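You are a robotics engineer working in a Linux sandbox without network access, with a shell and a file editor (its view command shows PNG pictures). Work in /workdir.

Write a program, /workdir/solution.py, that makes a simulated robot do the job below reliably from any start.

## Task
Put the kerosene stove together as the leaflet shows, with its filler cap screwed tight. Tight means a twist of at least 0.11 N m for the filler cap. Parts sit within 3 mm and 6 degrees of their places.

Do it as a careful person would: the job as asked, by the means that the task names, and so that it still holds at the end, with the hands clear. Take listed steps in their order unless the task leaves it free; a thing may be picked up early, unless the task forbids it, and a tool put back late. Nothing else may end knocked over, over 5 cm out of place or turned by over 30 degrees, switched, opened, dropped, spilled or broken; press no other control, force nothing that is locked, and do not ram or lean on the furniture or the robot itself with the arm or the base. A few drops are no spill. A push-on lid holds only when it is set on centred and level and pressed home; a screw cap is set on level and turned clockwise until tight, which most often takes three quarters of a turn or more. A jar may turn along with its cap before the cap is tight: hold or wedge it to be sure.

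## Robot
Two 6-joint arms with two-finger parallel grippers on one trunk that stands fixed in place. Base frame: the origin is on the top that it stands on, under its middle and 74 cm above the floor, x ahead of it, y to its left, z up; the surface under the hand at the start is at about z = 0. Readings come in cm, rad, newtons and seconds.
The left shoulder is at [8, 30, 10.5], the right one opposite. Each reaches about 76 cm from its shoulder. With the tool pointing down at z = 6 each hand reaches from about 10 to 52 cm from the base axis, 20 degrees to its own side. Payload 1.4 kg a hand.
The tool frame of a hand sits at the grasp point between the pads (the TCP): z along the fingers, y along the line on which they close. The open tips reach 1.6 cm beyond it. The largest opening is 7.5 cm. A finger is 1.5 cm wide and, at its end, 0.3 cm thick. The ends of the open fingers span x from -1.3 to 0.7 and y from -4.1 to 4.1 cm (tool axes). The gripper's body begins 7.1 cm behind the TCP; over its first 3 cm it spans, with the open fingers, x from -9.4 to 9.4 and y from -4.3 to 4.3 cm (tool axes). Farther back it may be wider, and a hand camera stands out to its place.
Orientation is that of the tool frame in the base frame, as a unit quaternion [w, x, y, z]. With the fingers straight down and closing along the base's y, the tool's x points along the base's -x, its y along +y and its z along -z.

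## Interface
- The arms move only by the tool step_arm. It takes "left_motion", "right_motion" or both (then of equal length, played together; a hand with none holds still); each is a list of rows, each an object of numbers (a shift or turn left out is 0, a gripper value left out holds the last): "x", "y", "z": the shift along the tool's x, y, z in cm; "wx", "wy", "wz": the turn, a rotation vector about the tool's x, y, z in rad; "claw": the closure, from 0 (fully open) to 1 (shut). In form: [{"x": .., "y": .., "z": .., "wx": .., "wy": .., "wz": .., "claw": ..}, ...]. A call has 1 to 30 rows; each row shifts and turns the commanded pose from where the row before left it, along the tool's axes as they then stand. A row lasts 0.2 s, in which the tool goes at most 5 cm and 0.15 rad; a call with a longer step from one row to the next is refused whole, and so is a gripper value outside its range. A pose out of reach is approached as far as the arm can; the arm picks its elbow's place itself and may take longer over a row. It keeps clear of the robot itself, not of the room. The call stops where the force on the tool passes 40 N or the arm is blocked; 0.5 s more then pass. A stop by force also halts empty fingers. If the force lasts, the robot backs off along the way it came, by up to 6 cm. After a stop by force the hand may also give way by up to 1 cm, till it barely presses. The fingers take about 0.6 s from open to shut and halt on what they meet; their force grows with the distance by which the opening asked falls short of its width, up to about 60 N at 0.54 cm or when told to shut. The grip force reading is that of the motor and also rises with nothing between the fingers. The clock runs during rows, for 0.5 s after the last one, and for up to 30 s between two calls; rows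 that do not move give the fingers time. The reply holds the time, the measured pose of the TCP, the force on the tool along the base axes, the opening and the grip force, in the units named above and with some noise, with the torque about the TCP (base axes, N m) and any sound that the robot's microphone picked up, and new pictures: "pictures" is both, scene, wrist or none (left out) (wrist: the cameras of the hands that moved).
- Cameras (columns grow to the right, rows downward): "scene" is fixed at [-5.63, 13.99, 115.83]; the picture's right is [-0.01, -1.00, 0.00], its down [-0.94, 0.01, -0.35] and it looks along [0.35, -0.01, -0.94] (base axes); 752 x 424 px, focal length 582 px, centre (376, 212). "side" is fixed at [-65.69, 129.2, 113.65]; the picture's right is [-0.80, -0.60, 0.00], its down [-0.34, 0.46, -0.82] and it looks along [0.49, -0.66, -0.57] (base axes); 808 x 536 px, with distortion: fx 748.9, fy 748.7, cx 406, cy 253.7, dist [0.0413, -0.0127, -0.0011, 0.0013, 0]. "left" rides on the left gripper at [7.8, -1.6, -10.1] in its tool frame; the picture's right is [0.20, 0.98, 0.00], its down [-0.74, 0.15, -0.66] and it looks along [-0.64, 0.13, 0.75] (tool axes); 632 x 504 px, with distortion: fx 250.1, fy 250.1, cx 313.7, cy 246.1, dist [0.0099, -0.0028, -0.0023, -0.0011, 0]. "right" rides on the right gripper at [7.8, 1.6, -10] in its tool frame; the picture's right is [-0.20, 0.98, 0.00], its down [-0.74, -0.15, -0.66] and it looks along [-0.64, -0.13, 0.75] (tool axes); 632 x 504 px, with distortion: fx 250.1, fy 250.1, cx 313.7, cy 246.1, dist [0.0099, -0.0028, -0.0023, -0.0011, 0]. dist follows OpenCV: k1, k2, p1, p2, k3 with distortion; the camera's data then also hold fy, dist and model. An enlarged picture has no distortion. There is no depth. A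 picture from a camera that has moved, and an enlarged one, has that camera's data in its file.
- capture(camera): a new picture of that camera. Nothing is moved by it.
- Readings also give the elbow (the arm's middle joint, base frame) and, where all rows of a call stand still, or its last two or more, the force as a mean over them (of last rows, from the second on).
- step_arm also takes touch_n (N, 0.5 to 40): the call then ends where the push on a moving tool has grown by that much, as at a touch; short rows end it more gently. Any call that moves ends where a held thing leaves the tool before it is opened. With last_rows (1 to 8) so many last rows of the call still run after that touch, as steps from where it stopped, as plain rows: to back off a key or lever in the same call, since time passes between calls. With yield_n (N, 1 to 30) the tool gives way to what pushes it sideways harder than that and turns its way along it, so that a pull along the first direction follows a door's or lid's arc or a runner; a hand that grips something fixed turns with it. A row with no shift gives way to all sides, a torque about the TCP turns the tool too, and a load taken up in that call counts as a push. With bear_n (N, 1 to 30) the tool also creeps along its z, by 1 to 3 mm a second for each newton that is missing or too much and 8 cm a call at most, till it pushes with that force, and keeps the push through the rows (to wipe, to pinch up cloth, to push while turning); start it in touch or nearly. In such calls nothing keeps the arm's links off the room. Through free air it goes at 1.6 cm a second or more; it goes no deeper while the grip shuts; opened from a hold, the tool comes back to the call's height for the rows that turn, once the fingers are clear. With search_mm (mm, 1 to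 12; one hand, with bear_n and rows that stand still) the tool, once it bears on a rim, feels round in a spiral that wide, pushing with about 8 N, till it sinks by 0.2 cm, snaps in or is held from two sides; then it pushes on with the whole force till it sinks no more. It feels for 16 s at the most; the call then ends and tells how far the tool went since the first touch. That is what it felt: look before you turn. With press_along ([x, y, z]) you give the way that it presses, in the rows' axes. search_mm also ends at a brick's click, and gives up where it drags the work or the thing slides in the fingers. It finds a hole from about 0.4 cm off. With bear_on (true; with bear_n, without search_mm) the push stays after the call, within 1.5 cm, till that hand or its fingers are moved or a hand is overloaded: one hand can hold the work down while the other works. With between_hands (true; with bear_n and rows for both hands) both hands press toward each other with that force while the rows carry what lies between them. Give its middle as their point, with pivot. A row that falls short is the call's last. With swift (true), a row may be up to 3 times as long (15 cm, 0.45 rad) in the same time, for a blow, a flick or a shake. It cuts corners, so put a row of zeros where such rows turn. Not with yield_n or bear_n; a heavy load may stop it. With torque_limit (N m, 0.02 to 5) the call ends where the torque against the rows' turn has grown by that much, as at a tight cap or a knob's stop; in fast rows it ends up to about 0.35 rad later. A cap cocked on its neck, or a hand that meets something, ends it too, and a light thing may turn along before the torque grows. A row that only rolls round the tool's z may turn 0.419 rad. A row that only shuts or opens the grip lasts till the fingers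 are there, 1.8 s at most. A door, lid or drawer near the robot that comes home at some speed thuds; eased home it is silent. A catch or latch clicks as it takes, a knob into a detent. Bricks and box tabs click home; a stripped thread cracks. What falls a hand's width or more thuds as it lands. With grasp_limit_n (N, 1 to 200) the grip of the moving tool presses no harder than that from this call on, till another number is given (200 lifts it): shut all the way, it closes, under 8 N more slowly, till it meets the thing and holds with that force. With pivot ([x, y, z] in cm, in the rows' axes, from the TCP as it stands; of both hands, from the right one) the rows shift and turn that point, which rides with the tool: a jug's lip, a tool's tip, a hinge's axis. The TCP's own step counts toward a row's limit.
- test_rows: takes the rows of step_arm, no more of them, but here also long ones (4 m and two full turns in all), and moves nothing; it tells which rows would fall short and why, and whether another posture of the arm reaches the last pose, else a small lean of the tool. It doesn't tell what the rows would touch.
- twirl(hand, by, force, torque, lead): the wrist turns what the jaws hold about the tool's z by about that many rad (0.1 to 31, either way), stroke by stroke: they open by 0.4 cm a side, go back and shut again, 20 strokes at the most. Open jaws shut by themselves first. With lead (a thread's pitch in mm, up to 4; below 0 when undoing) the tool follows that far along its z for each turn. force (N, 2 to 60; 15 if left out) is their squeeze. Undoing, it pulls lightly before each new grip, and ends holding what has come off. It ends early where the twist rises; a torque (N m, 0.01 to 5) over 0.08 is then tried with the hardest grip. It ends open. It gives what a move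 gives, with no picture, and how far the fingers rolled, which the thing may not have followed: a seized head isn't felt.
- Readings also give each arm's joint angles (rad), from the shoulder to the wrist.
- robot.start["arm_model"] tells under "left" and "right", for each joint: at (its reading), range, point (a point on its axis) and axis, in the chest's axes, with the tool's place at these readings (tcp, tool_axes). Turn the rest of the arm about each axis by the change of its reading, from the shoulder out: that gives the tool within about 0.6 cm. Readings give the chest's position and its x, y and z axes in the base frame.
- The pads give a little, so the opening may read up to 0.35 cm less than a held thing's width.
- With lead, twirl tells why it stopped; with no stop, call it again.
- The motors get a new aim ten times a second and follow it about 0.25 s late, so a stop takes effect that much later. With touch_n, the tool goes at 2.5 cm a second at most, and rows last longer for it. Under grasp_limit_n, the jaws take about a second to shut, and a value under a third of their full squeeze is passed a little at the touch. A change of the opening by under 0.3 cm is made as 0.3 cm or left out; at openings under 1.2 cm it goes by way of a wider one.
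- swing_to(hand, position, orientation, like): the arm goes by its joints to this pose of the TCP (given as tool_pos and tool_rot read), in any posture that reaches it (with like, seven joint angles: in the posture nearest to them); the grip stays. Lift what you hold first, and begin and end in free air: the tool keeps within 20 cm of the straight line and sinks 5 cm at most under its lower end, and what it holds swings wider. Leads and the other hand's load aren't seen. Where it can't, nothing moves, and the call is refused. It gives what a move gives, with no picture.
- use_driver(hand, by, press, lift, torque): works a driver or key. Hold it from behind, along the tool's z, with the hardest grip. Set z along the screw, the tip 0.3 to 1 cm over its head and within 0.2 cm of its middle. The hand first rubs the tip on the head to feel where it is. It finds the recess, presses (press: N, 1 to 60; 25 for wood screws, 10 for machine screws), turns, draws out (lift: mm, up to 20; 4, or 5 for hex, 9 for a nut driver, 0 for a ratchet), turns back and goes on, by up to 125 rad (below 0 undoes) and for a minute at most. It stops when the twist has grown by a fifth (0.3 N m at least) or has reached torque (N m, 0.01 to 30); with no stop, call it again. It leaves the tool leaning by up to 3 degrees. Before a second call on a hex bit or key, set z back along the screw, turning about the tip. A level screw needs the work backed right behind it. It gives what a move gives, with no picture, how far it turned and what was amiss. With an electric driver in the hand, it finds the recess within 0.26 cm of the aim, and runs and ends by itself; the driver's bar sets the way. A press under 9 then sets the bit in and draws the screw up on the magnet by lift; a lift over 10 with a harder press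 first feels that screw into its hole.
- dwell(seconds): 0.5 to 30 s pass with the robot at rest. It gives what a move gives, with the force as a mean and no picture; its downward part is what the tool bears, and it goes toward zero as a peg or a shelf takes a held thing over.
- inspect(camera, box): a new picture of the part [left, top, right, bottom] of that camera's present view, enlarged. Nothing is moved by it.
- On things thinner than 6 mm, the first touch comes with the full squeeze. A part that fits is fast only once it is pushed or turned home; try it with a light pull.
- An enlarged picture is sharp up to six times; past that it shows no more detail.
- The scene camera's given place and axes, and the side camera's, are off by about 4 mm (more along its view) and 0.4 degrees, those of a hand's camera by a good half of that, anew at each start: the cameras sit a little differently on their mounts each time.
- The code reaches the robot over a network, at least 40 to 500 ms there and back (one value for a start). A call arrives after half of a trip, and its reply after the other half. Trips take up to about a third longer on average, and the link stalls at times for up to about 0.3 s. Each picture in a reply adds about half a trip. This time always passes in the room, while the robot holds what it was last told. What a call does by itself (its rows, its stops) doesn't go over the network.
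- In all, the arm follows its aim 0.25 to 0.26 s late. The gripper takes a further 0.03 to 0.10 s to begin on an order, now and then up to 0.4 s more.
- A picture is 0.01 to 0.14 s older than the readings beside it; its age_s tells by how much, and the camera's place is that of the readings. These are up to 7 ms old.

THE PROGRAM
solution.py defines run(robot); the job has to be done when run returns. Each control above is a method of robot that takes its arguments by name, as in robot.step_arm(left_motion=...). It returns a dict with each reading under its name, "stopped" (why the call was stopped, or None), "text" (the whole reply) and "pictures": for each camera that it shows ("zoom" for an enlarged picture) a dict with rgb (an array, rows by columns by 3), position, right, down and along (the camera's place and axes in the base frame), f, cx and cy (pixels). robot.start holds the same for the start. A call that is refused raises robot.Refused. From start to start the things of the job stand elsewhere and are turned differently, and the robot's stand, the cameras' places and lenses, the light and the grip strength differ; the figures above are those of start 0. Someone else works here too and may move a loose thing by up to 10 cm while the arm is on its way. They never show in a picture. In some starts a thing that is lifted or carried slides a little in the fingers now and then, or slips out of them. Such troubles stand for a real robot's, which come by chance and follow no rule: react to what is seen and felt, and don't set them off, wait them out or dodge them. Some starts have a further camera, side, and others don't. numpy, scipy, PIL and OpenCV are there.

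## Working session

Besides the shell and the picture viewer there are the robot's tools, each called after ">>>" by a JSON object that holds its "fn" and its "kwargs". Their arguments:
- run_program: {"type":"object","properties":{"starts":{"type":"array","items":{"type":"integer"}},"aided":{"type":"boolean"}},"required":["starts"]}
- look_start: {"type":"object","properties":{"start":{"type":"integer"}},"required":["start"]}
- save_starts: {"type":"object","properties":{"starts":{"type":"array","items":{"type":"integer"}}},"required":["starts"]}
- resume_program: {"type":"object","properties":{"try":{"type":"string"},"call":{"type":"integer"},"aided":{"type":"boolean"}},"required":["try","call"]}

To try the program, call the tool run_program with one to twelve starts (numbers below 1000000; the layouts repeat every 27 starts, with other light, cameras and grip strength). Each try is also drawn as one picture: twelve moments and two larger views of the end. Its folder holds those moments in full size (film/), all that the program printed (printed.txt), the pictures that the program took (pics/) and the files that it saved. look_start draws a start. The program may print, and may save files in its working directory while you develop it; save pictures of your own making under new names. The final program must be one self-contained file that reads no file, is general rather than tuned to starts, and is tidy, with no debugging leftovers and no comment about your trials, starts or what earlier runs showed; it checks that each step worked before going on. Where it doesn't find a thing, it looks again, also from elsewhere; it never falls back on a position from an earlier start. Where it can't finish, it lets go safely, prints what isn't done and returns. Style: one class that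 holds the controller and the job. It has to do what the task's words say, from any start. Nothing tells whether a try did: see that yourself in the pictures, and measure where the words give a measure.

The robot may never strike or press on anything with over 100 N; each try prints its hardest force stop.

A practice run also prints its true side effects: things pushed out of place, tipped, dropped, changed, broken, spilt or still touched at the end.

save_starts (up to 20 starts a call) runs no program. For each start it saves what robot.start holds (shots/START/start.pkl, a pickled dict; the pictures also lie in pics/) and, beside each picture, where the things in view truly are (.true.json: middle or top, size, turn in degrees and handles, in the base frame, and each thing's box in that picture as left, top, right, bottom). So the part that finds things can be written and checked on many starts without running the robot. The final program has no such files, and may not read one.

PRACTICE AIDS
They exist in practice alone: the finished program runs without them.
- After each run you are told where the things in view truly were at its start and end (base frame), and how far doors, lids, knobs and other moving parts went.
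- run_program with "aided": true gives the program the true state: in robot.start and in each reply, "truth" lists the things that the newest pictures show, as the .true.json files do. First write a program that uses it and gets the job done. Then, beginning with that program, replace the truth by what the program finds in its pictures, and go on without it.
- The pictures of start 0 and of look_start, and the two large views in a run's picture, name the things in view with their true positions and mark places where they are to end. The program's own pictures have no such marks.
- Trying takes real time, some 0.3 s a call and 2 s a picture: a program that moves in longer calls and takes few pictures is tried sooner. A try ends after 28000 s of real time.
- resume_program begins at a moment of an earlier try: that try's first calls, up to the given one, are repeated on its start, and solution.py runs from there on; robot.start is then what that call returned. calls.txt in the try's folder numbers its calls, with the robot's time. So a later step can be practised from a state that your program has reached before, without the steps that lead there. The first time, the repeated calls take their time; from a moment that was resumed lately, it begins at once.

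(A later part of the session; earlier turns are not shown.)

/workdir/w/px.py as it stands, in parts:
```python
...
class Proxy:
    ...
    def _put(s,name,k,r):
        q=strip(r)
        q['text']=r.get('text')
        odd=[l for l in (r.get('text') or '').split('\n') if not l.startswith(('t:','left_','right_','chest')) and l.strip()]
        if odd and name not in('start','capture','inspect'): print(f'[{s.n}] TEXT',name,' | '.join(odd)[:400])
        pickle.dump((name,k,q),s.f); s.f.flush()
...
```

>>> {"fn": "run_program", "kwargs": {"starts": [3,5,11,16,17,18,22,24]}}

```text
start 3: the program ran to its end; ended at 657 s after 399 calls; force stops 0; side effects: none; picture: runs/012_start3/film.png
truly, at the start (base frame, cm): stove tank middle [40.9, 19.7, 5.2], turned -82.0 degrees; wick tube middle [22.7, -7.0, 4.0], turned -94.0 degrees; wick tube middle [22.4, -10.6, 4.0], turned -94.0 degrees; wick tube middle [22.2, -14.2, 4.0], turned -94.0 degrees; wick tube middle [21.9, -17.8, 4.0], turned -94.0 degrees; wick tube middle [27.1, -7.4, 4.0], turned -94.0 degrees; wick tube middle [26.8, -11.0, 4.0], turned -94.0 degrees; wick tube middle [26.6, -14.5, 4.0], turned -94.0 degrees; wick tube middle [26.3, -18.1, 4.0], turned -94.0 degrees; draught drum middle [42.6, -8.7, 3.9], turned -11.0 degrees; wide burner sleeve middle [27.6, -28.8, 4.9], turned 82.0 degrees; narrow burner sleeve middle [10.8, -3.8, 5.7], turned 166.0 degrees; flame spreader middle [21.4, 4.5, 1.5], turned -79.0 degrees; stove leg middle [23.0, 46.4, 8.3], turned -90.0 degrees; stove leg middle [23.0, 42.4, 8.3], turned -90.0 degrees; stove leg middle [23.0, 38.4, 8.3], turned -90.0 degrees
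truly, at the end (base frame, cm): stove tank middle [40.9, 19.7, 5.2], turned -82.0 degrees; wick tube middle [45.0, 18.7, 9.4], turned -51.0 degrees; wick tube middle [44.5, 22.0, 9.4], turned -5.0 degrees; wick tube middle [22.3, -14.0, 4.0], turned -96.0 degrees; wick tube middle [22.0, -17.6, 4.0], turned -96.0 degrees; wick tube middle [43.1, 16.1, 9.4], turned -66.0 degrees; wick tube middle [27.1, -10.9, 4.0], turned -96.0 degrees; wick tube middle [26.7, -14.5, 4.0], turned -96.0 degrees; wick tube middle [26.3, -18.0, 4.0], turned -96.0 degrees; draught drum middle [40.9, 19.7, 12.7], turned 26.0 degrees; wide burner sleeve middle [40.9, 19.7, 13.7], turned 127.0 degrees; narrow burner sleeve middle [40.9, 19.7, 14.5], turned -140.0 degrees; flame spreader middle [41.0, 19.7, 20.8], turned -42.0 degrees; stove leg middle [50.8, 21.2, 13.7], turned 175.0 degrees; stove leg middle [37.2, 10.4, 13.7], turned -170.0 degrees; stove leg middle [34.6, 27.4, 13.7], turned -112.0 degrees

start 5: the program ran to its end; ended at 595 s after 399 calls; force stops 0; side effects: none; picture: runs/012_start5/film.png
truly, at the start (base frame, cm): stove tank middle [33.2, -25.5, 5.2], turned 178.0 degrees; wick tube middle [22.2, -50.7, 4.0], turned -104.0 degrees; wick tube middle [21.3, -54.2, 4.0], turned -104.0 degrees; wick tube middle [20.4, -57.7, 4.0], turned -104.0 degrees; wick tube middle [19.6, -61.2, 4.0], turned -104.0 degrees; wick tube middle [26.4, -51.7, 4.0], turned -104.0 degrees; wick tube middle [25.6, -55.2, 4.0], turned -104.0 degrees; wick tube middle [24.7, -58.7, 4.0], turned -104.0 degrees; wick tube middle [23.8, -62.2, 4.0], turned -104.0 degrees; draught drum middle [45.2, -52.9, 3.9], turned -82.0 degrees; wide burner sleeve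 middle [35.1, -75.7, 4.9], turned -98.0 degrees; narrow burner sleeve middle [50.6, -27.8, 5.7], turned 88.0 degrees; flame spreader middle [11.5, -16.7, 1.5], turned -84.0 degrees; stove leg middle [23.4, 2.6, 8.3], turned -85.0 degrees; stove leg middle [23.7, -1.4, 8.3], turned -85.0 degrees; stove leg middle [24.0, -5.3, 8.3], turned -85.0 degrees
truly, at the end (base frame, cm): stove tank middle [33.2, -25.5, 5.2], turned 178.0 degrees; wick tube middle [37.1, -23.9, 9.4], turned -2.0 degrees; wick tube middle [37.0, -27.2, 9.4], turned -17.0 degrees; wick tube middle [20.4, -57.7, 4.0], turned -104.0 degrees; wick tube middle [19.6, -61.2, 4.0], turned -104.0 degrees; wick tube middle [34.9, -21.6, 9.4], turned 44.0 degrees; wick tube middle [25.5, -55.2, 4.0], turned -104.0 degrees; wick tube middle [24.7, -58.7, 4.0], turned -104.0 degrees; wick tube middle [23.8, -62.2, 4.0], turned -104.0 degrees; draught drum middle [33.1, -25.5, 12.7], turned -58.0 degrees; wide burner sleeve middle [33.2, -25.5, 13.7], turned -41.0 degrees; narrow burner sleeve middle [33.3, -25.5, 14.5], turned 56.0 degrees; flame spreader middle [33.4, -25.4, 20.8], turned -86.0 degrees; stove leg middle [42.0, -20.8, 13.7], turned -166.0 degrees; stove leg middle [32.8, -35.5, 13.7], turned -168.0 degrees; stove leg middle [24.7, -20.2, 13.7], turned -121.0 degrees

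start 11: the program ran to its end; ended at 656 s after 404 calls; force stops 0; side effects: none; picture: runs/012_start11/film.png
truly, at the start (base frame, cm): stove tank middle [35.1, 14.6, 5.2], turned -86.0 degrees; wick tube middle [14.9, -10.9, 4.0], turned -98.0 degrees; wick tube middle [14.4, -14.5, 4.0], turned -98.0 degrees; wick tube middle [13.8, -18.0, 4.0], turned -98.0 degrees; wick tube middle [13.3, -21.6, 4.0], turned -98.0 degrees; wick tube middle [19.2, -11.6, 4.0], turned -98.0 degrees; wick tube middle [18.7, -15.1, 4.0], turned -98.0 degrees; wick tube middle [18.2, -18.7, 4.0], turned -98.0 degrees; wick tube middle [17.7, -22.3, 4.0], turned -98.0 degrees; draught drum middle [45.9, -9.7, 3.9], turned -88.0 degrees; wide burner sleeve middle [34.2, -32.3, 4.9], turned -6.0 degrees; narrow burner sleeve middle [29.3, -4.1, 5.7], turned 169.0 degrees; flame spreader middle [10.6, -0.5, 1.5], turned 93.0 degrees; stove leg middle [20.7, 47.9, 8.3], turned -100.0 degrees; stove leg middle [20.0, 44.0, 8.3], turned -100.0 degrees; stove leg middle [19.3, 40.0, 8.3], turned -100.0 degrees
truly, at the end (base frame, cm): stove tank middle [34.9, 13.5, 5.2], turned -81.0 degrees; wick tube middle [39.1, 12.5, 9.4], turned 14.0 degrees; wick tube middle [38.5, 15.7, 9.4], turned 22.0 degrees; wick tube middle [13.8, -18.0, 4.0], turned -99.0 degrees; wick tube middle [13.3, -21.5, 4.0], turned -99.0 degrees; wick tube middle [37.1, 9.7, 9.4], turned -19.0 degrees; wick tube middle [18.7, -15.1, 4.0], turned -99.0 degrees; wick tube middle [18.2, -18.6, 4.0], turned -99.0 degrees; wick tube middle [17.6, -22.2, 4.0], turned -99.0 degrees; draught drum middle [34.8, 13.4, 12.7], turned -44.0 degrees; wide burner sleeve middle [35.7, 13.3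, 14.2], turned 60.0 degrees; narrow burner sleeve middle [34.9, 13.4, 14.5], turned -52.0 degrees; flame spreader middle [13.3, 20.8, 1.5], turned -67.0 degrees; stove leg middle [44.7, 15.0, 13.7], turned -147.0 degrees; stove leg middle [31.2, 4.1, 13.7], turned 163.0 degrees; stove leg middle [28.6, 21.3, 13.7], turned 174.0 degrees

start 16: the program ran to its end; ended at 583 s after 424 calls; force stops 0; side effects: none; picture: runs/012_start16/film.png
truly, at the start (base frame, cm): stove tank middle [35.0, 25.0, 5.2], turned -90.0 degrees; wick tube middle [10.9, 0.9, 4.0], turned -71.0 degrees; wick tube middle [12.1, -2.5, 4.0], turned -71.0 degrees; wick tube middle [13.3, -5.9, 4.0], turned -71.0 degrees; wick tube middle [14.4, -9.3, 4.0], turned -71.0 degrees; wick tube middle [15.1, 2.3, 4.0], turned -71.0 degrees; wick tube middle [16.2, -1.1, 4.0], turned -71.0 degrees; wick tube middle [17.4, -4.5, 4.0], turned -71.0 degrees; wick tube middle [18.6, -7.9, 4.0], turned -71.0 degrees; draught drum middle [41.5, 0.3, 3.9], turned -79.0 degrees; wide burner sleeve middle [48.1, -18.3, 4.9], turned -86.0 degrees; narrow burner sleeve middle [54.2, 17.5, 5.7], turned 135.0 degrees; flame spreader middle [15.5, 15.8, 1.5], turned 124.0 degrees; stove leg middle [15.2, 51.1, 8.3], turned -119.0 degrees; stove leg middle [13.3, 47.5, 8.3], turned -119.0 degrees; stove leg middle [11.4, 44.0, 8.3], turned -119.0 degrees
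truly, at the end (base frame, cm): stove tank middle [35.0, 25.0, 5.2], turned -90.0 degrees; wick tube middle [38.9, 26.6, 9.4], turned 1.0 degrees; wick tube middle [12.1, -2.5, 4.0], turned -71.0 degrees; wick tube middle [13.3, -5.9, 4.0], turned -71.0 degrees; wick tube middle [14.4, -9.3, 4.0], turned -71.0 degrees; wick tube middle [39.0, 23.4, 9.4], turned -15.0 degrees; wick tube middle [36.6, 21.1, 9.4], turned -45.0 degrees; wick tube middle [17.4, -4.5, 4.0], turned -71.0 degrees; wick tube middle [18.6, -7.9, 4.0], turned -71.0 degrees; draught drum middle [34.9, 25.0, 12.7], turned -49.0 degrees; wide burner sleeve middle [35.0, 25.0, 13.7], turned -59.0 degrees; narrow burner sleeve middle [35.1, 25.0, 14.5], turned 105.0 degrees; flame spreader middle [35.2, 25.0, 20.8], turned 124.0 degrees; stove leg middle [45.1, 24.9, 13.7], turned -138.0 degrees; stove leg middle [30.1, 16.3, 13.7], turned 167.0 degrees; stove leg middle [30.0, 33.7, 13.7], turned -177.0 degrees

start 17: the program ran to its end; ended at 857 s after 498 calls; force stops 0; side effects: stove tank on the floor; stove leg1 on the floor; stove leg2 on the floor; picture: runs/012_start17/film.png
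truly, at the start (base frame, cm): stove tank middle [32.5, 16.5, 5.2], turned -89.0 degrees; wick tube middle [15.3, -8.6, 4.0], turned -84.0 degrees; wick tube middle [15.7, -12.2, 4.0], turned -84.0 degrees; wick tube middle [16.1, -15.8, 4.0], turned -84.0 degrees; wick tube middle [16.5, -19.4, 4.0], turned -84.0 degrees; wick tube middle [19.7, -8.2, 4.0], turned -84.0 degrees; wick tube middle [20.1, -11.8, 4.0], turned -84.0 degrees; wick tube middle [20.5, -15.3, 4.0], turned -84.0 degrees; wick tube middle [20.8, -18.9, 4.0], turned -84.0 degrees; draught drum middle [45.8, -13.2, 3.9], turned 68.0 degrees; wide burner sleeve middle [43.4, -38.3, 4.9], turned 80.0 degrees; narrow burner sleeve middle [28.6, -6.9, 5.7], turned -83.0 degrees; flame spreader middle [24.3, -35.5, 1.5], turned -170.0 degrees; stove leg middle [20.0, 44.4, 8.3], turned -86.0 degrees; stove leg middle [20.2, 40.4, 8.3], turned -86.0 degrees; stove leg middle [20.5, 36.4, 8.3], turned -86.0 degrees
truly, at the end (base frame, cm): 
EXCEPTION

start 18: the program ran to its end; ended at 714 s after 378 calls; force stops 0; side effects: stove ring is still touched; stove rest2 is still touched; picture: runs/012_start18/film.png
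truly, at the start (base frame, cm): stove tank middle [32.5, -23.4, 5.2], turned -81.0 degrees; wick tube middle [12.5, -48.1, 4.0], turned -89.0 degrees; wick tube middle [12.6, -51.6, 4.0], turned -89.0 degrees; wick tube middle [12.6, -55.2, 4.0], turned -89.0 degrees; wick tube middle [12.7, -58.8, 4.0], turned -89.0 degrees; wick tube middle [16.9, -48.0, 4.0], turned -89.0 degrees; wick tube middle [17.0, -51.6, 4.0], turned -89.0 degrees; wick tube middle [17.0, -55.2, 4.0], turned -89.0 degrees; wick tube middle [17.1, -58.8, 4.0], turned -89.0 degrees; draught drum middle [48.9, -49.4, 3.9], turned -86.0 degrees; wide burner sleeve middle [38.8, -74.7, 4.9], turned -64.0 degrees; narrow burner sleeve middle [23.9, -44.2, 5.7], turned -76.0 degrees; flame spreader middle [17.7, -67.8, 1.5], turned -59.0 degrees; stove leg middle [11.3, -1.8, 8.3], turned -84.0 degrees; stove leg middle [11.7, -5.7, 8.3], turned -84.0 degrees; stove leg middle [12.2, -9.7, 8.3], turned -84.0 degrees
truly, at the end (base frame, cm): stove tank middle [32.5, -23.4, 5.2], turned -81.0 degrees; wick tube middle [36.1, -21.1, 9.4], turned 24.0 degrees; wick tube middle [33.5, -19.3, 9.4], turned 53.0 degrees; wick tube middle [12.6, -55.2, 4.0], turned -89.0 degrees; wick tube middle [12.6, -58.8, 4.0], turned -89.0 degrees; wick tube middle [36.6, -24.4, 9.4], turned -6.0 degrees; wick tube middle [17.0, -51.6, 4.0], turned -89.0 degrees; wick tube middle [17.0, -55.2, 4.0], turned -89.0 degrees; wick tube middle [17.0, -58.8, 4.0], turned -89.0 degrees; draught drum middle [32.4, -23.3, 12.7], turned -49.0 degrees; wide burner sleeve middle [32.5, -23.4, 13.7], turned 3.0 degrees; narrow burner sleeve middle [32.6, -23.4, 14.5], turned -23.0 degrees; flame spreader middle [32.6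, -23.4, 20.8], turned -4.0 degrees; stove leg middle [42.4, -21.9, 13.7], turned -128.0 degrees; stove leg middle [26.2, -15.6, 13.7], turned -141.0 degrees; stove leg middle [28.9, -32.7, 13.7], turned -174.0 degrees

start 22: the program ran to its end; ended at 474 s after 296 calls; force stops 0; side effects: none; picture: runs/012_start22/film.png
truly, at the start (base frame, cm): stove tank middle [38.2, -12.7, 5.2], turned -82.0 degrees; wick tube middle [25.5, -35.1, 4.0], turned -82.0 degrees; wick tube middle [26.0, -38.6, 4.0], turned -82.0 degrees; wick tube middle [26.5, -42.2, 4.0], turned -82.0 degrees; wick tube middle [27.0, -45.8, 4.0], turned -82.0 degrees; wick tube middle [29.9, -34.5, 4.0], turned -82.0 degrees; wick tube middle [30.4, -38.1, 4.0], turned -82.0 degrees; wick tube middle [30.9, -41.6, 4.0], turned -82.0 degrees; wick tube middle [31.4, -45.2, 4.0], turned -82.0 degrees; draught drum middle [45.2, -40.5, 3.9], turned -80.0 degrees; wide burner sleeve middle [45.1, -65.4, 4.9], turned -61.0 degrees; narrow burner sleeve middle [16.4, -47.9, 5.7], turned -129.0 degrees; flame spreader middle [13.0, -7.2, 1.5], turned 98.0 degrees; stove leg middle [21.3, 14.1, 8.3], turned -81.0 degrees; stove leg middle [22.0, 10.2, 8.3], turned -81.0 degrees; stove leg middle [22.6, 6.2, 8.3], turned -81.0 degrees
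truly, at the end (base frame, cm): stove tank middle [38.2, -12.7, 5.2], turned -82.0 degrees; wick tube middle [41.9, -10.5, 9.4], turned -51.0 degrees; wick tube middle [42.4, -13.7, 9.4], turned -6.0 degrees; wick tube middle [39.2, -8.5, 9.4], turned 39.0 degrees; wick tube middle [27.0, -45.7, 4.0], turned -82.0 degrees; wick tube middle [29.9, -34.4, 4.0], turned -82.0 degrees; wick tube middle [30.4, -38.0, 4.0], turned -82.0 degrees; wick tube middle [30.9, -41.5, 4.0], turned -82.0 degrees; wick tube middle [31.4, -45.1, 4.0], turned -82.0 degrees; draught drum middle [38.2, -12.8, 12.7], turned -30.0 degrees; wide burner sleeve middle [38.2, -12.5, 13.7], turned 6.0 degrees; narrow burner sleeve middle [38.2, -12.6, 14.5], turned -2.0 degrees; flame spreader middle [38.2, -12.6, 20.8], turned 61.0 degrees; stove leg middle [48.0, -11.4, 13.7], turned -84.0 degrees; stove leg middle [32.0, -4.8, 13.7], turned -96.0 degrees; stove leg middle [34.5, -21.9, 13.7], turned -128.0 degrees
EXCEPTION

start 24: the program ran to its end; ended at 473 s after 308 calls; force stops 1, the hardest at 40 N; side effects: none; picture: runs/012_start24/film.png
truly, at the start (base frame, cm): stove tank middle [38.7, -6.6, 5.2], turned -88.0 degrees; wick tube middle [20.0, -31.4, 4.0], turned -89.0 degrees; wick tube middle [20.0, -35.0, 4.0], turned -89.0 degrees; wick tube middle [20.1, -38.6, 4.0], turned -89.0 degrees; wick tube middle [20.1, -42.2, 4.0], turned -89.0 degrees; wick tube middle [24.4, -31.4, 4.0], turned -89.0 degrees; wick tube middle [24.4, -35.0, 4.0], turned -89.0 degrees; wick tube middle [24.5, -38.6, 4.0], turned -89.0 degrees; wick tube middle [24.5, -42.2, 4.0], turned -89.0 degrees; draught drum middle [45.5, -28.5, 3.9], turned -90.0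 degrees; wide burner sleeve middle [43.7, -49.7, 4.9], turned -7.0 degrees; narrow burner sleeve middle [16.4, -22.5, 5.7], turned -8.0 degrees; flame spreader middle [14.8, -5.0, 1.5], turned -49.0 degrees; stove leg middle [16.4, 12.8, 8.3], turned -114.0 degrees; stove leg middle [14.7, 9.1, 8.3], turned -114.0 degrees; stove leg middle [13.1, 5.5, 8.3], turned -114.0 degrees
truly, at the end (base frame, cm): stove tank middle [30.2, -11.5, 5.2], turned -84.0 degrees; wick tube middle [34.0, -9.5, 9.4], turned -114.0 degrees; wick tube middle [31.5, -7.4, 9.4], turned 51.0 degrees; wick tube middle [34.3, -12.7, 9.4], turned 6.0 degrees; wick tube middle [20.1, -42.2, 4.0], turned -89.0 degrees; wick tube middle [24.3, -31.4, 4.0], turned -89.0 degrees; wick tube middle [24.3, -35.0, 4.0], turned -89.0 degrees; wick tube middle [24.4, -38.6, 4.0], turned -89.0 degrees; wick tube middle [24.5, -42.2, 4.0], turned -89.0 degrees; draught drum middle [30.2, -11.5, 12.7], turned -39.0 degrees; wide burner sleeve middle [30.3, -11.5, 13.7], turned 57.0 degrees; narrow burner sleeve middle [30.3, -11.4, 14.5], turned 28.0 degrees; flame spreader middle [30.3, -11.4, 20.8], turned -74.0 degrees; stove leg middle [40.2, -10.4, 13.7], turned -130.0 degrees; stove leg middle [24.2, -3.4, 13.7], turned -132.0 degrees; stove leg middle [26.1, -20.7, 13.7], turned -159.0 degrees
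EXCEPTION
```

```bash
cd /workdir/runs; for s in 3 5 11 16 17 18 22 24; do echo "--- $s"; grep -h "TROUBLE\|Error\|NOT SEEN\|RAISE\|Trouble\|^cpu" 012_start$s/log.txt | cut -c1-200; done; grep -h TEXT 012_start*/log.txt | sed 's/^\[[0-9]*\] //; s/[0-9.-]\+/N/g' | sort | uniq -c | sort -rn | cut -c1-330 | head -30
```

```text
--- 3
[199] PARENT NOT SEEN
TROUBLE the left arm fell short
TROUBLE the left arm fell short
TROUBLE the left arm fell short
cpu 21.460814056
--- 5
TROUBLE the spreader is not where it was
cpu 23.490114703
--- 11
TROUBLE the right arm fell short
[197] RAISE a place is out of the right arm's reach
[333] PARENT NOT SEEN
[335] PARENT NOT SEEN
[340] PARENT NOT SEEN
[346] PARENT NOT SEEN
[366] PARENT NOT SEEN
[368] PARENT NOT SEEN
cpu 24.587696595
--- 16
[282] PARENT NOT SEEN
TROUBLE no free way for the left arm
TROUBLE the left arm fell short
TROUBLE the left arm fell short
cpu 28.642670584
--- 17
TROUBLE the right arm fell short
[202] RAISE a place is out of the right arm's reach
TROUBLE the wide sleeve is not where it was
TROUBLE the spreader is not where it was
TROUBLE the spreader is not where it was
TROUBLE the spreader is not where it was
[447] PARENT NOT SEEN
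[449] PARENT NOT SEEN
[469] PARENT NOT SEEN
[471] PARENT NOT SEEN
TROUBLE the support is not where it was
ValueError: matmul: Input operand 1 does not have enough dimensions (has 0, gufunc core with signature (n?,k),(k,m?)->(n?,m?) requires 1)
cpu 27.420141771
--- 18
[273] PARENT NOT SEEN
cpu 22.267463093
--- 22
TROUBLE the cap is not where it was
TROUBLE the cap is not where it was
TROUBLE the cap is not where it was
TROUBLE the right arm stopped: stopped in row 14 (right hand): the held thing left the tool; the commanded pose is now the measured one
ValueError: matmul: Input operand 1 does not have enough dimensions (has 0, gufunc core with signature (n?,k),(k,m?)->(n?,m?) requires 1)
cpu 22.804166954
--- 24
TROUBLE the right arm stopped: stopped in row 19 (right hand): the force on the tool passed its limit at 40 N (the readings are from after the stop); the commanded pose is now the measured one
TROUBLE the cap is not where it was
TROUBLE the cap is not where it was
[257] PARENT NOT SEEN
[279] PARENT NOT SEEN
TROUBLE the right arm stopped: stopped in row 4 (right hand): the held thing left the tool; the commanded pose is now the measured one
ValueError: matmul: Input operand 1 does not have enough dimensions (has 0, gufunc core with signature (n?,k),(k,m?)->(n?,m?) requires 1)
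cpu 21.472002308
   1119 TEXT step_arm left joints allow a turn about the tool's z of: [N, N]
    833 TEXT step_arm right joints allow a turn about the tool's z of: [N, N]
    183 TEXT step_arm right joints allow a turn about the tool's z of: [N, N] | stops so far: N, the hardest at N N
      9 TEXT swing_to stops so far: N, the hardest at N N
      8 TEXT step_arm left joints allow a turn about the tool's z of: [N, N] | stopped in row N (left hand): the torque grew by the amount asked; the commanded pose is now the measured one
      5 TEXT step_arm left hand out of reach, approached as far as the arm can: row N (row N: the arm would meet the robot's body; short by N cm and N rad) | left joints allow a turn about the tool's z of: [N, N]
      4 TEXT step_arm right joints allow a turn about the tool's z of: [N, N] | stopped in row N (right hand): the torque grew by the amount asked; the commanded pose is now the measured one
      4 TEXT step_arm left joints allow a turn about the tool's z of: [N, N] | heard: thud
      3 TEXT step_arm right hand out of reach, approached as far as the arm can: row N (row N: the arm would meet the robot's body; short by N cm and N rad) | right joints allow a turn about the tool's z of: [N, N]
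      2 TEXT step_arm left joints allow a turn about the tool's z of: [N, N] | heard: thud, thud
      1 TEXT step_arm right joints allow a turn about the tool's z of: [N, N] | stops so far: N, the hardest at N N | stopped in row N (right hand): the held thing left the tool; the commanded pose is now the measured one
      1 TEXT step_arm right joints allow a turn about the tool's z of: [N, N] | stops so far: N, the hardest at N N | stopped in row N (right hand): the force on the tool passed its limit at N N (the readings are from after the stop); the commanded pose is now the measured one
      1 TEXT step_arm right joints allow a turn about the tool's z of: [N, N] | stopped in row N (right hand): the held thing left the tool; the commanded pose is now the measured one
      1 TEXT step_arm right hand out of reach, approached as far as the arm can: row N (row N: the arm can't take that pose from this posture; short by N cm and N rad) | right joints allow a turn about the tool's z of: [N, N]
      1 TEXT step_arm left hand out of reach, approached as far as the arm can: row N (row N: joint N at its end (N is at the shoulder); short by N cm and N rad) | left joints allow a turn about the tool's z of: [N, N]
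```

```bash
cd /workdir/runs; awk '/===== cap/{p=1} /===== wick/{exit} p' 012_start5/log.txt | grep -v "  see\|  miss" | cut -c1-190
```

```text
[14] ===== cap right 4.62 tilt 0 w 3.1 t 15.0 
[15] TEXT step_arm right joints allow a turn about the tool's z of: [2.443, -2.094]
[16] fingers 0.91 7.82 [ 0.07  0.01 -0.02  4.34 -0.06 -3.73]
[17] TEXT step_arm right joints allow a turn about the tool's z of: [0.873, -3.491]
[18] fingers 0.77 3.21 [ 0.03 -0.01  0.01  0.49  0.14 -0.53]
[19] TEXT step_arm right joints allow a turn about the tool's z of: [3.84, -0.524]
[20] fingers 0.53 2.41 [-0.   -0.01  0.01  0.23 -0.24 -0.23]
[20] errors [-0.43  0.11 -0.24  1.8   0.83 -1.09  0.14  0.86  1.13  0.24  0.01  0.04] [-0.02 -0.12 -0.   -0.98  2.29 -1.52] [-0.02  0.05  0.04  0.34  0.73  5.79]
[20] ===== cap right 3.92 tilt 0 w 3.1 t 33.2 
[21] TEXT step_arm right joints allow a turn about the tool's z of: [0.524, -3.84]
[23] TEXT step_arm right joints allow a turn about the tool's z of: [0.524, -2.094]
[24] TEXT step_arm right joints allow a turn about the tool's z of: [0.524, -3.665]
[25] TEXT step_arm right joints allow a turn about the tool's z of: [0.524, -3.84]
[26] TEXT step_arm right joints allow a turn about the tool's z of: [0.524, -3.84]
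[27] TEXT step_arm right joints allow a turn about the tool's z of: [0.524, -3.84]
[27] width 3.08 59.8 astray [ 0.02 -0.    0.01 -0.16 -0.25 -0.28]
[28] TEXT step_arm right joints allow a turn about the tool's z of: [0.524, -3.84]
[28] lifted 1.5 1.88 [-1.2, 0.0, -3.0] [0.05, 0.0, 0.0]
[29] TEXT step_arm right joints allow a turn about the tool's z of: [4.014, -0.349]
[31] TEXT step_arm right joints allow a turn about the tool's z of: [4.014, -0.349]
[33] TEXT step_arm right joints allow a turn about the tool's z of: [3.84, -0.349]
[33] dip [-0.01 -0.1   0.07 -0.43 -0.22 -5.38] F [1.1, 2.0, 7.5]
[33] stroke [-225.4  -45.4  -45.4]
[34] TEXT step_arm right joints allow a turn about the tool's z of: [3.665, -0.524]
[34] turn 0.29 miss [ 0.04  0.09 -0.01  0.04  0.82  0.1 ] F [-1.1, -1.2, 1.8] T [-0.03, 0.03, 0.01] 3.08
[35] TEXT step_arm right joints allow a turn about the tool's z of: [3.316, -0.873]
[35] turn 0.57 miss [-0.02  0.02 -0.01  0.14  0.57  0.24] F [-3.9, -1.3, -0.9] T [-0.11, -0.02, 0.06] 3.08
[36] TEXT step_arm right joints allow a turn about the tool's z of: [3.142, -1.222]
[36] turn 0.86 miss [ 0.06  0.04 -0.07  0.77  0.71  0.24] F [-3.5, -1.5, -0.7] T [-0.07, 0.01, 0.06] 3.08
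[37] TEXT step_arm right joints allow a turn about the tool's z of: [2.793, -1.396]
[37] turn 1.14 miss [-0.02 -0.01 -0.06  1.13  0.6  -0.24] F [-4.1, -1.6, -0.1] T [-0.12, 0.04, 0.02] 3.08
[38] TEXT step_arm right joints allow a turn about the tool's z of: [2.443, -1.745]
[38] turn 1.43 miss [ 0.04  0.03 -0.09  1.09  0.4  -0.21] F [-2.9, 0.6, 1.6] T [-0.12, 0.06, 0.04] 3.08
[39] TEXT step_arm right joints allow a turn about the tool's z of: [2.269, -1.92]
[39] turn 1.71 miss [-0.03 -0.02 -0.08  0.85  0.1  -0.17] F [-3.1, -1.1, -0.6] T [-0.01, 0.05, 0.01] 3.08
[40] TEXT step_arm right joints allow a turn about the tool's z of: [1.92, -2.269]
[40] turn 2.0 miss [-0.01 -0.02 -0.02  1.25 -0.63 -0.38] F [-2.6, -0.4, 0.0] T [0.03, 0.01, 0.06] 3.08
[41] TEXT step_arm right joints allow a turn about the tool's z of: [1.571, -2.618]
[41] turn 2.28 miss [-0.02 -0.02 -0.05  1.29 -0.59 -0.24] F [2.0, 2.4, 2.6] T [0.0, 0.1, 0.05] 3.08
[42] TEXT step_arm right joints allow a turn about the tool's z of: [1.396, -2.793]
[42] turn 2.57 miss [-0.03 -0.   -0.1   1.03 -1.1  -0.2 ] F [3.9, 1.8, 4.6] T [0.0, 0.13, 0.03] 3.08
[43] TEXT step_arm right joints allow a turn about the tool's z of: [1.047, -3.142]
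[43] turn 2.86 miss [-0.06 -0.03 -0.11  1.19 -1.22 -0.35] F [3.1, 1.5, 3.5] T [0.0, 0.08, 0.06] 3.08
[44] TEXT step_arm right joints allow a turn about the tool's z of: [0.698, -3.491]
[44] turn 3.14 miss [-0.12 -0.01 -0.07  0.85 -1.76 -0.2 ] F [3.0, 1.5, 3.2] T [-0.05, 0.08, 0.03] 3.08
[45] TEXT step_arm right joints allow a turn about the tool's z of: [0.698, -3.491]
[46] TEXT step_arm right joints allow a turn about the tool's z of: [4.014, -0.349]
[47] cap [-0.01 -0.03  0.   -0.04  0.05  9.97] [  0.     0.     3.11  32.49 -25.56   0.01]
[48] TEXT step_arm right joints allow a turn about the tool's z of: [4.014, -0.349]
[49] TEXT step_arm right joints allow a turn about the tool's z of: [4.014, -0.349]
[50] TEXT step_arm right joints allow a turn about the tool's z of: [3.665, -0.524]
[50] turn 3.43 miss [-0.01 -0.   -0.12 -0.21  0.53  1.25] F [0.8, 0.2, 0.7] T [-0.14, 0.57, 0.08] 3.08
[51] TEXT step_arm right joints allow a turn about the tool's z of: [3.316, -0.873]
[51] turn 3.71 miss [ 0.03  0.01 -0.1   0.11  0.94  1.2 ] F [-2.7, -2.8, 0.3] T [0.07, 0.31, 0.05] 3.08
[52] TEXT step_arm right joints allow a turn about the tool's z of: [3.142, -1.222]
[52] turn 4.0 miss [-0.01  0.03 -0.06  0.13  0.49  1.17] F [-1.8, -1.5, -0.1] T [-0.02, 0.06, 0.07] 3.08
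[53] TEXT step_arm right joints allow a turn about the tool's z of: [2.793, -1.396]
[53] turn 4.28 miss [ 0.02 -0.03 -0.02  0.69  0.82  1.4 ] F [-5.8, -1.9, 0.9] T [-0.05, -0.33, 0.08] 3.08
[54] TEXT step_arm right joints allow a turn about the tool's z of: [2.443, -1.745]
[54] turn 4.57 miss [ 0.04  0.01 -0.1   0.8   0.22  1.01] F [-2.2, -1.9, 0.9] T [0.0, 0.05, 0.04] 3.08
[55] TEXT step_arm right joints allow a turn about the tool's z of: [2.269, -1.92]
[55] turn 4.86 miss [-0.01  0.   -0.06  0.68 -0.15  1.35] F [-4.2, -0.9, 0.1] T [-0.28, 0.04, 0.08] 3.08
[56] TEXT step_arm right joints allow a turn about the tool's z of: [1.92, -2.269]
[56] turn 5.14 miss [ 0.01  0.   -0.09  1.04  0.24  1.46] F [2.6, 2.0, 2.8] T [-0.03, 0.06, 0.05] 3.08
[57] TEXT step_arm right joints allow a turn about the tool's z of: [1.571, -2.618]
[57] turn 5.43 miss [-0.01  0.01 -0.07  0.85 -0.16  1.24] F [3.4, 3.6, 2.4] T [-0.35, -0.07, 0.07] 3.08
[58] TEXT step_arm right joints allow a turn about the tool's z of: [1.396, -2.793]
[58] turn 5.71 miss [ 0.01 -0.01 -0.18  1.26 -0.71  1.33] F [0.7, 2.1, 1.2] T [-0.07, -0.12, 0.04] 3.08
[59] TEXT step_arm right joints allow a turn about the tool's z of: [1.047, -3.142]
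[59] turn 6.0 miss [ 0.01 -0.03 -0.14  1.4  -0.98  1.32] F [3.2, 2.6, 2.6] T [-0.07, 0.05, 0.04] 3.08
[60] TEXT step_arm right joints allow a turn about the tool's z of: [0.698, -3.491]
[60] turn 6.28 miss [ 0.03 -0.02 -0.14  1.08 -1.27  1.48] F [3.7, 2.9, 2.3] T [-0.07, 0.09, 0.02] 3.08
[61] TEXT step_arm right joints allow a turn about the tool's z of: [0.698, -3.491]
[62] TEXT step_arm right joints allow a turn about the tool's z of: [4.014, -0.349]
[63] cap [-0.02 -0.03 -0.   -0.03  0.05  9.88] [  0.     0.     3.11  32.5  -25.56   0.01]
[64] TEXT step_arm right joints allow a turn about the tool's z of: [4.014, -0.349]
[65] TEXT step_arm right joints allow a turn about the tool's z of: [3.665, -0.524]
[65] turn 6.57 miss [-0.03  0.02 -0.05  0.09  0.48 -0.09] F [-4.0, -2.6, -0.2] T [0.21, -0.12, 0.08] 3.06
[66] TEXT step_arm right joints allow a turn about the tool's z of: [3.316, -0.873]
[66] turn 6.85 miss [ 0.04  0.01 -0.02  0.5   0.59  0.37] F [-4.5, -3.1, 0.2] T [0.19, -0.21, 0.06] 3.06
[67] TEXT step_arm right joints allow a turn about the tool's z of: [3.142, -1.222]
[67] turn 7.14 miss [ 0.02 -0.   -0.16  0.8   0.07  0.27] F [-3.7, -1.3, -0.1] T [-0.06, -0.04, 0.04] 3.06
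[68] TEXT step_arm right joints allow a turn about the tool's z of: [2.793, -1.396]
[68] turn 7.43 miss [ 0.02 -0.02 -0.1   0.78 -0.    0.13] F [-1.2, -1.4, 0.4] T [-0.01, -0.15, 0.08] 3.06
[69] TEXT step_arm right joints allow a turn about the tool's z of: [2.443, -1.745]
[69] turn 7.71 miss [ 0.03 -0.01 -0.12  0.71 -0.07  0.29] F [-4.3, -2.8, 0.7] T [0.13, -0.12, 0.04] 3.06
[70] TEXT step_arm right joints allow a turn about the tool's z of: [2.269, -1.92]
[70] turn 8.0 miss [ 0.02 -0.03 -0.11  0.95 -0.31  0.15] F [-1.4, -0.7, 1.9] T [-0.1, 0.03, 0.01] 3.06
[71] TEXT step_arm right joints allow a turn about the tool's z of: [1.92, -2.269]
[71] turn 8.28 miss [-0.02  0.06 -0.11  0.82 -0.54 -0.25] F [3.3, 1.9, 3.4] T [-0.1, 0.15, 0.04] 3.06
[72] TEXT step_arm right joints allow a turn about the tool's z of: [1.571, -2.618]
[72] turn 8.57 miss [ 0.    0.01 -0.12  1.48 -0.78 -0.04] F [5.4, 3.7, 3.9] T [-0.03, 0.16, 0.08] 3.06
[73] TEXT step_arm right joints allow a turn about the tool's z of: [1.396, -2.793]
[73] turn 8.85 miss [ 0.   -0.   -0.13  1.42 -0.87 -0.03] F [1.3, 1.2, 0.5] T [-0.06, 0.01, 0.07] 3.06
[74] TEXT step_arm right joints allow a turn about the tool's z of: [1.047, -3.142]
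[74] turn 9.14 miss [-0.01  0.02 -0.16  0.87 -1.16  0.06] F [2.6, 2.9, 2.0] T [-0.13, 0.05, 0.03] 3.06
[75] TEXT step_arm right joints allow a turn about the tool's z of: [0.698, -3.491]
[75] turn 9.42 miss [ 0.01  0.04 -0.08  0.6  -0.98  0.03] F [2.9, 2.7, 1.9] T [-0.04, 0.0, 0.08] 3.06
[76] TEXT step_arm right joints allow a turn about the tool's z of: [0.698, -3.491]
[77] TEXT step_arm right joints allow a turn about the tool's z of: [4.014, -0.349]
[78] cap [-0.02 -0.03 -0.   -0.02  0.05  9.79] [  0.     0.     3.11  32.5  -25.56   0.01]
[79] TEXT step_arm right joints allow a turn about the tool's z of: [3.84, -0.349]
[80] TEXT step_arm right joints allow a turn about the tool's z of: [4.014, -0.349]
[81] TEXT step_arm right joints allow a turn about the tool's z of: [4.014, -0.349]
[82] TEXT step_arm right joints allow a turn about the tool's z of: [3.84, -0.349] | stopped in row 3 (right hand): the torque grew by the amount asked; the commanded pose is now the measure
[82] STOP the right arm stopped: stopped in row 3 (right hand): the torque grew by the amount asked; the commanded pose is now the measured one
[82] turn 9.71 miss [-0.02 -0.02 -2.2   0.58 -1.35  0.11] F [0.1, -0.3, 0.3] T [-0.07, 0.07, -0.06] 3.06
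[83] TEXT step_arm right joints allow a turn about the tool's z of: [3.316, -0.873]
[83] turn 10.0 miss [ 0.03  0.04 -0.1   0.23 -0.06  0.16] F [-2.9, -1.3, -2.8] T [0.04, 0.03, 0.07] 3.06
[84] TEXT step_arm right joints allow a turn about the tool's z of: [3.142, -1.222]
[84] turn 10.28 miss [ 0.01  0.05 -0.17  0.39 -0.56  0.1 ] F [-2.3, -1.7, 0.2] T [-0.05, 0.14, 0.03] 3.06
[85] TEXT step_arm right joints allow a turn about the tool's z of: [2.793, -1.396]
[85] turn 10.57 miss [ 0.03  0.03 -0.11  0.59 -0.17  0.36] F [-3.7, -2.6, -0.2] T [-0.14, 0.14, 0.08] 3.06
[86] TEXT step_arm right joints allow a turn about the tool's z of: [2.443, -1.745]
[86] turn 10.85 miss [ 0.06  0.02 -0.14  1.12 -0.42  0.49] F [-3.4, -2.2, 0.5] T [0.12, -0.03, 0.03] 3.06
[87] TEXT step_arm right joints allow a turn about the tool's z of: [2.269, -2.094]
[87] turn 11.14 miss [ 0.06  0.05 -0.15  0.34 -0.52  0.1 ] F [-3.8, -2.4, -0.4] T [0.09, -0.1, 0.03] 3.06
[88] TEXT step_arm right joints allow a turn about the tool's z of: [1.92, -2.269]
[88] turn 11.42 miss [ 0.04  0.04 -0.09  0.57 -0.69  0.36] F [1.0, 0.6, 1.3] T [-0.05, 0.06, 0.04] 3.06
[89] TEXT step_arm right joints allow a turn about the tool's z of: [1.571, -2.618]
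[89] turn 11.71 miss [ 0.02  0.07 -0.06  0.29 -0.85  0.14] F [4.2, 2.5, 4.4] T [-0.22, 0.09, 0.08] 3.06
[90] TEXT step_arm right joints allow a turn about the tool's z of: [1.396, -2.793]
[90] turn 12.0 miss [ 0.05  0.08 -0.15  0.55 -1.17  0.2 ] F [2.6, 1.1, 2.6] T [-0.02, -0.01, 0.05] 3.06
[91] TEXT step_arm right joints allow a turn about the tool's z of: [1.047, -3.142]
[91] turn 12.28 miss [ 0.05  0.07 -0.09  1.01 -1.22  0.14] F [3.3, 2.3, 3.6] T [-0.11, 0.05, 0.06] 3.06
[92] TEXT step_arm right joints allow a turn about the tool's z of: [0.698, -3.491]
[92] turn 12.57 miss [ 0.03  0.06 -0.1   0.58 -1.05  0.13] F [3.5, 2.3, 3.2] T [-0.25, 0.1, 0.07] 3.06
[93] TEXT step_arm right joints allow a turn about the tool's z of: [0.698, -3.491]
[94] TEXT step_arm right joints allow a turn about the tool's z of: [3.84, -0.349]
[95] cap [-0.02 -0.03  0.   -0.03  0.05  9.7 ] [  0.     0.     3.11  32.5  -25.56   0.01]
[96] TEXT step_arm right joints allow a turn about the tool's z of: [3.84, -0.349]
[97] TEXT step_arm right joints allow a turn about the tool's z of: [3.84, -0.349]
[98] TEXT step_arm right joints allow a turn about the tool's z of: [3.84, -0.349]
[99] TEXT step_arm right joints allow a turn about the tool's z of: [3.665, -0.524]
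[99] turn 12.85 miss [ 0.02  0.08 -0.14  0.38  0.28 -0.54] F [-2.7, -1.2, -1.4] T [-0.16, 0.18, 0.04] 3.06
[100] TEXT step_arm right joints allow a turn about the tool's z of: [3.316, -0.873]
[100] turn 13.14 miss [ 0.02  0.07 -0.11  0.34  0.39 -0.31] F [-3.2, -1.0, -1.1] T [-0.12, 0.18, 0.07] 3.06
[101] TEXT step_arm right joints allow a turn about the tool's z of: [3.142, -1.222]
[101] turn 13.42 miss [ 0.03  0.03 -0.07  0.96  0.4  -0.3 ] F [-3.4, -1.3, 0.0] T [-0.13, 0.15, 0.07] 3.06
[102] TEXT step_arm right joints allow a turn about the tool's z of: [2.793, -1.396]
[102] turn 13.71 miss [ 0.03  0.05 -0.14  0.66  0.18 -0.55] F [-1.4, 0.0, 1.4] T [0.02, 0.27, 0.02] 3.06
[103] TEXT step_arm right joints allow a turn about the tool's z of: [2.443, -1.745]
[103] turn 13.99 miss [ 0.03  0.04 -0.08  1.03  0.47  0.04] F [-1.4, -0.2, 1.1] T [-0.03, 0.28, 0.08] 3.06
[104] TEXT step_arm right joints allow a turn about the tool's z of: [2.269, -2.094]
[104] turn 14.28 miss [ 0.02  0.05 -0.07  1.1  -0.33 -0.05] F [-0.2, -1.7, -0.2] T [0.06, -0.05, 0.05] 3.06
[105] TEXT step_arm right joints allow a turn about the tool's z of: [1.92, -2.269]
[105] turn 14.57 miss [ 0.04  0.03 -0.14  1.34 -0.68 -0.14] F [2.2, 1.0, 5.5] T [0.03, 0.02, 0.03] 3.06
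[106] TEXT step_arm right joints allow a turn about the tool's z of: [1.571, -2.618]
[106] turn 14.85 miss [ 0.03  0.05 -0.1   1.48 -0.75 -0.42] F [3.6, 1.6, 1.9] T [-0.04, 0.0, 0.08] 3.06
[107] TEXT step_arm right joints allow a turn about the tool's z of: [1.396, -2.793]
[107] turn 15.14 miss [ 0.04  0.05 -0.06  1.28 -0.77  0.06] F [1.5, 2.5, 2.1] T [-0.07, 0.03, 0.07] 3.06
[108] TEXT step_arm right joints allow a turn about the tool's z of: [1.047, -3.142]
[108] turn 15.42 miss [ 0.03  0.07 -0.08  1.08 -0.83 -0.34] F [4.5, 2.2, 3.8] T [-0.24, 0.16, 0.14] 3.06
[109] TEXT step_arm right joints allow a turn about the tool's z of: [0.698, -3.491]
[109] turn 15.71 miss [ 0.03  0.11 -0.18  1.21 -0.89  0.12] F [5.6, 1.9, 3.9] T [-0.3, 0.36, 0.24] 3.06
[110] TEXT step_arm right joints allow a turn about the tool's z of: [0.698, -3.491]
[111] TEXT step_arm right joints allow a turn about the tool's z of: [4.014, -0.349]
[112] cap [-0.02 -0.03 -0.   -0.03  0.05  9.58] [  0.     0.     3.11  32.5  -25.56   0.01]
[113] TEXT step_arm right joints allow a turn about the tool's z of: [4.014, -0.349]
[114] TEXT step_arm right joints allow a turn about the tool's z of: [3.84, -0.349] | stopped in row 3 (right hand): the torque grew by the amount asked; the commanded pose is now the measur
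[114] STOP the right arm stopped: stopped in row 3 (right hand): the torque grew by the amount asked; the commanded pose is now the measured one
[114] turn 15.99 miss [ 0.03 -0.04 -2.04  1.09 -0.97 -0.13] F [0.9, 1.4, 1.0] T [0.05, -0.12, -0.03] 3.06
[115] TEXT step_arm right joints allow a turn about the tool's z of: [3.84, -0.349]
[116] TEXT step_arm right joints allow a turn about the tool's z of: [3.84, -0.349]
[118] seated [ 0.01 -0.18 -0.   -0.25  0.12  2.37]
```

```bash
cd /workdir/runs; sed -i "s/l.startswith(('t:','left_','right_','chest'))/l.startswith(('t:','left_','right_','chest','left joints allow','right joints allow','stops so far'))/" ../w/px.py
for s in 3 5 11 16 17 18 22 24; do grep -v "TEXT step_arm [a-z]* joints allow a turn about the tool's z of: \[[-0-9., ]*\]\( | stops so far[^|]*\)\?$" 012_start$s/log.txt | sed "s/[a-z]* joints allow a turn about the tool's z of: \[[-0-9., ]*\]//" > x; mv x 012_start$s/log.txt; done
for s in 3 11 16 17 18; do echo "--- $s"; grep "\] cap \[" 012_start$s/log.txt | awk '{printf "%s ", $0}' | sed 's/\[[0-9]*\] cap \[[^]]* \([0-9.]*\) *\] \[[^]]*\]/\1/g'; echo; grep " turn [0-9]\|STOP" 012_start$s/log.txt | sed 's/the [a-z]* arm stopped: stopped in//; s/(.*hand.*//; s/miss \[\s*\S*\s*\S*\s*\(\S*\).*F/mz \1 F/' | awk '{a[NR]=$0} /STOP/{k[NR-1]=k[NR]=k[NR+1]=1} END{for(i=1;i<=NR;i++) if(k[i]||i>NR-6) print a[i]}'; done
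```

```text
--- 3
9.85 9.78 9.71 9.61 
[96] turn 12.26 mz -0.07 F [0.5, 1.9, 5.2] T [0.0, 0.01, 0.12] 3.05
[97] turn 12.55 mz -0.2 F [-0.5, 0.7, 3.5] T [0.11, -0.02, 0.18] 3.05
[98] STOP  row 6 
[98] turn 12.84 mz -1.25 F [-0.6, -0.8, 1.5] T [0.01, 0.0, -0.1] 3.05
[99] STOP  row 3 
[99] turn 13.12 mz -4.04 F [-0.7, -0.6, -0.1] T [0.12, 0.03, -0.08] 3.05
--- 11
9.83 9.75 9.66 9.57 
[41] turn 3.14 mz -0.1 F [0.8, -1.1, 1.5] T [-0.22, -0.24, 0.03] 3.06
[47] STOP  row 3 
[47] turn 3.43 mz -2.59 F [-0.1, -0.4, 0.4] T [-0.12, -0.3, -0.04] 3.06
[84] turn 11.71 mz -0.15 F [2.7, -1.3, 2.9] T [0.05, -0.02, 0.07] 3.06
[85] turn 12.0 mz -0.16 F [1.8, -1.7, 3.4] T [-0.05, -0.18, 0.03] 3.06
[86] turn 12.28 mz -0.2 F [2.5, -2.2, 3.3] T [0.11, 0.11, 0.12] 3.06
[87] turn 12.57 mz -0.41 F [1.3, -1.1, 1.3] T [-0.04, -0.08, 0.17] 3.06
[92] STOP  row 3 
[92] turn 12.85 mz -2.58 F [1.2, -1.6, 1.0] T [0.1, -0.02, -0.12] 3.06
--- 16
9.88 9.76 9.72 9.62 
[88] turn 12.39 mz -0.12 F [1.2, -2.3, 0.6] T [0.04, -0.23, 0.12] 3.08
[95] turn 12.68 mz -0.21 F [-3.1, 1.2, 1.1] T [-0.1, -0.08, 0.18] 3.08
[96] STOP  row 5 
[96] turn 12.96 mz -2.14 F [-0.5, 0.4, -0.2] T [-0.21, -0.04, -0.1] 3.06
[97] STOP  row 3 
[97] turn 13.25 mz -4.77 F [0.6, 0.4, 1.1] T [-0.11, 0.01, -0.08] 3.08
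--- 17
9.89 9.79   
[93] turn 12.28 mz -0.12 F [2.4, -0.4, 1.4] T [-0.01, -0.01, 0.16] 3.08
[94] turn 12.57 mz -0.25 F [1.6, -1.9, 2.4] T [0.01, -0.11, 0.24] 3.08
[99] STOP  row 3 
[99] turn 12.85 mz -2.64 F [1.4, -0.5, 1.6] T [-0.27, -0.2, -0.13] 3.08
[100] STOP  row 3 
[100] turn 13.14 mz -5.39 F [0.2, -0.1, 0.1] T [0.04, -0.01, -0.02] 3.08
--- 18
9.88 9.83 9.73 9.63 
[95] turn 12.26 mz -0.13 F [-4.0, 1.8, -0.2] T [-0.16, 0.1, 0.11] 3.06
[96] turn 12.55 mz -0.2 F [-1.2, 2.8, 0.6] T [-0.15, -0.06, 0.19] 3.06
[97] STOP  row 5 
[97] turn 12.84 mz -1.99 F [1.3, 0.0, 1.1] T [-0.04, 0.02, -0.05] 3.06
[98] STOP  row 3 
[98] turn 13.12 mz -4.83 F [1.0, 1.3, 0.1] T [-0.09, -0.01, 0.02] 3.06
```

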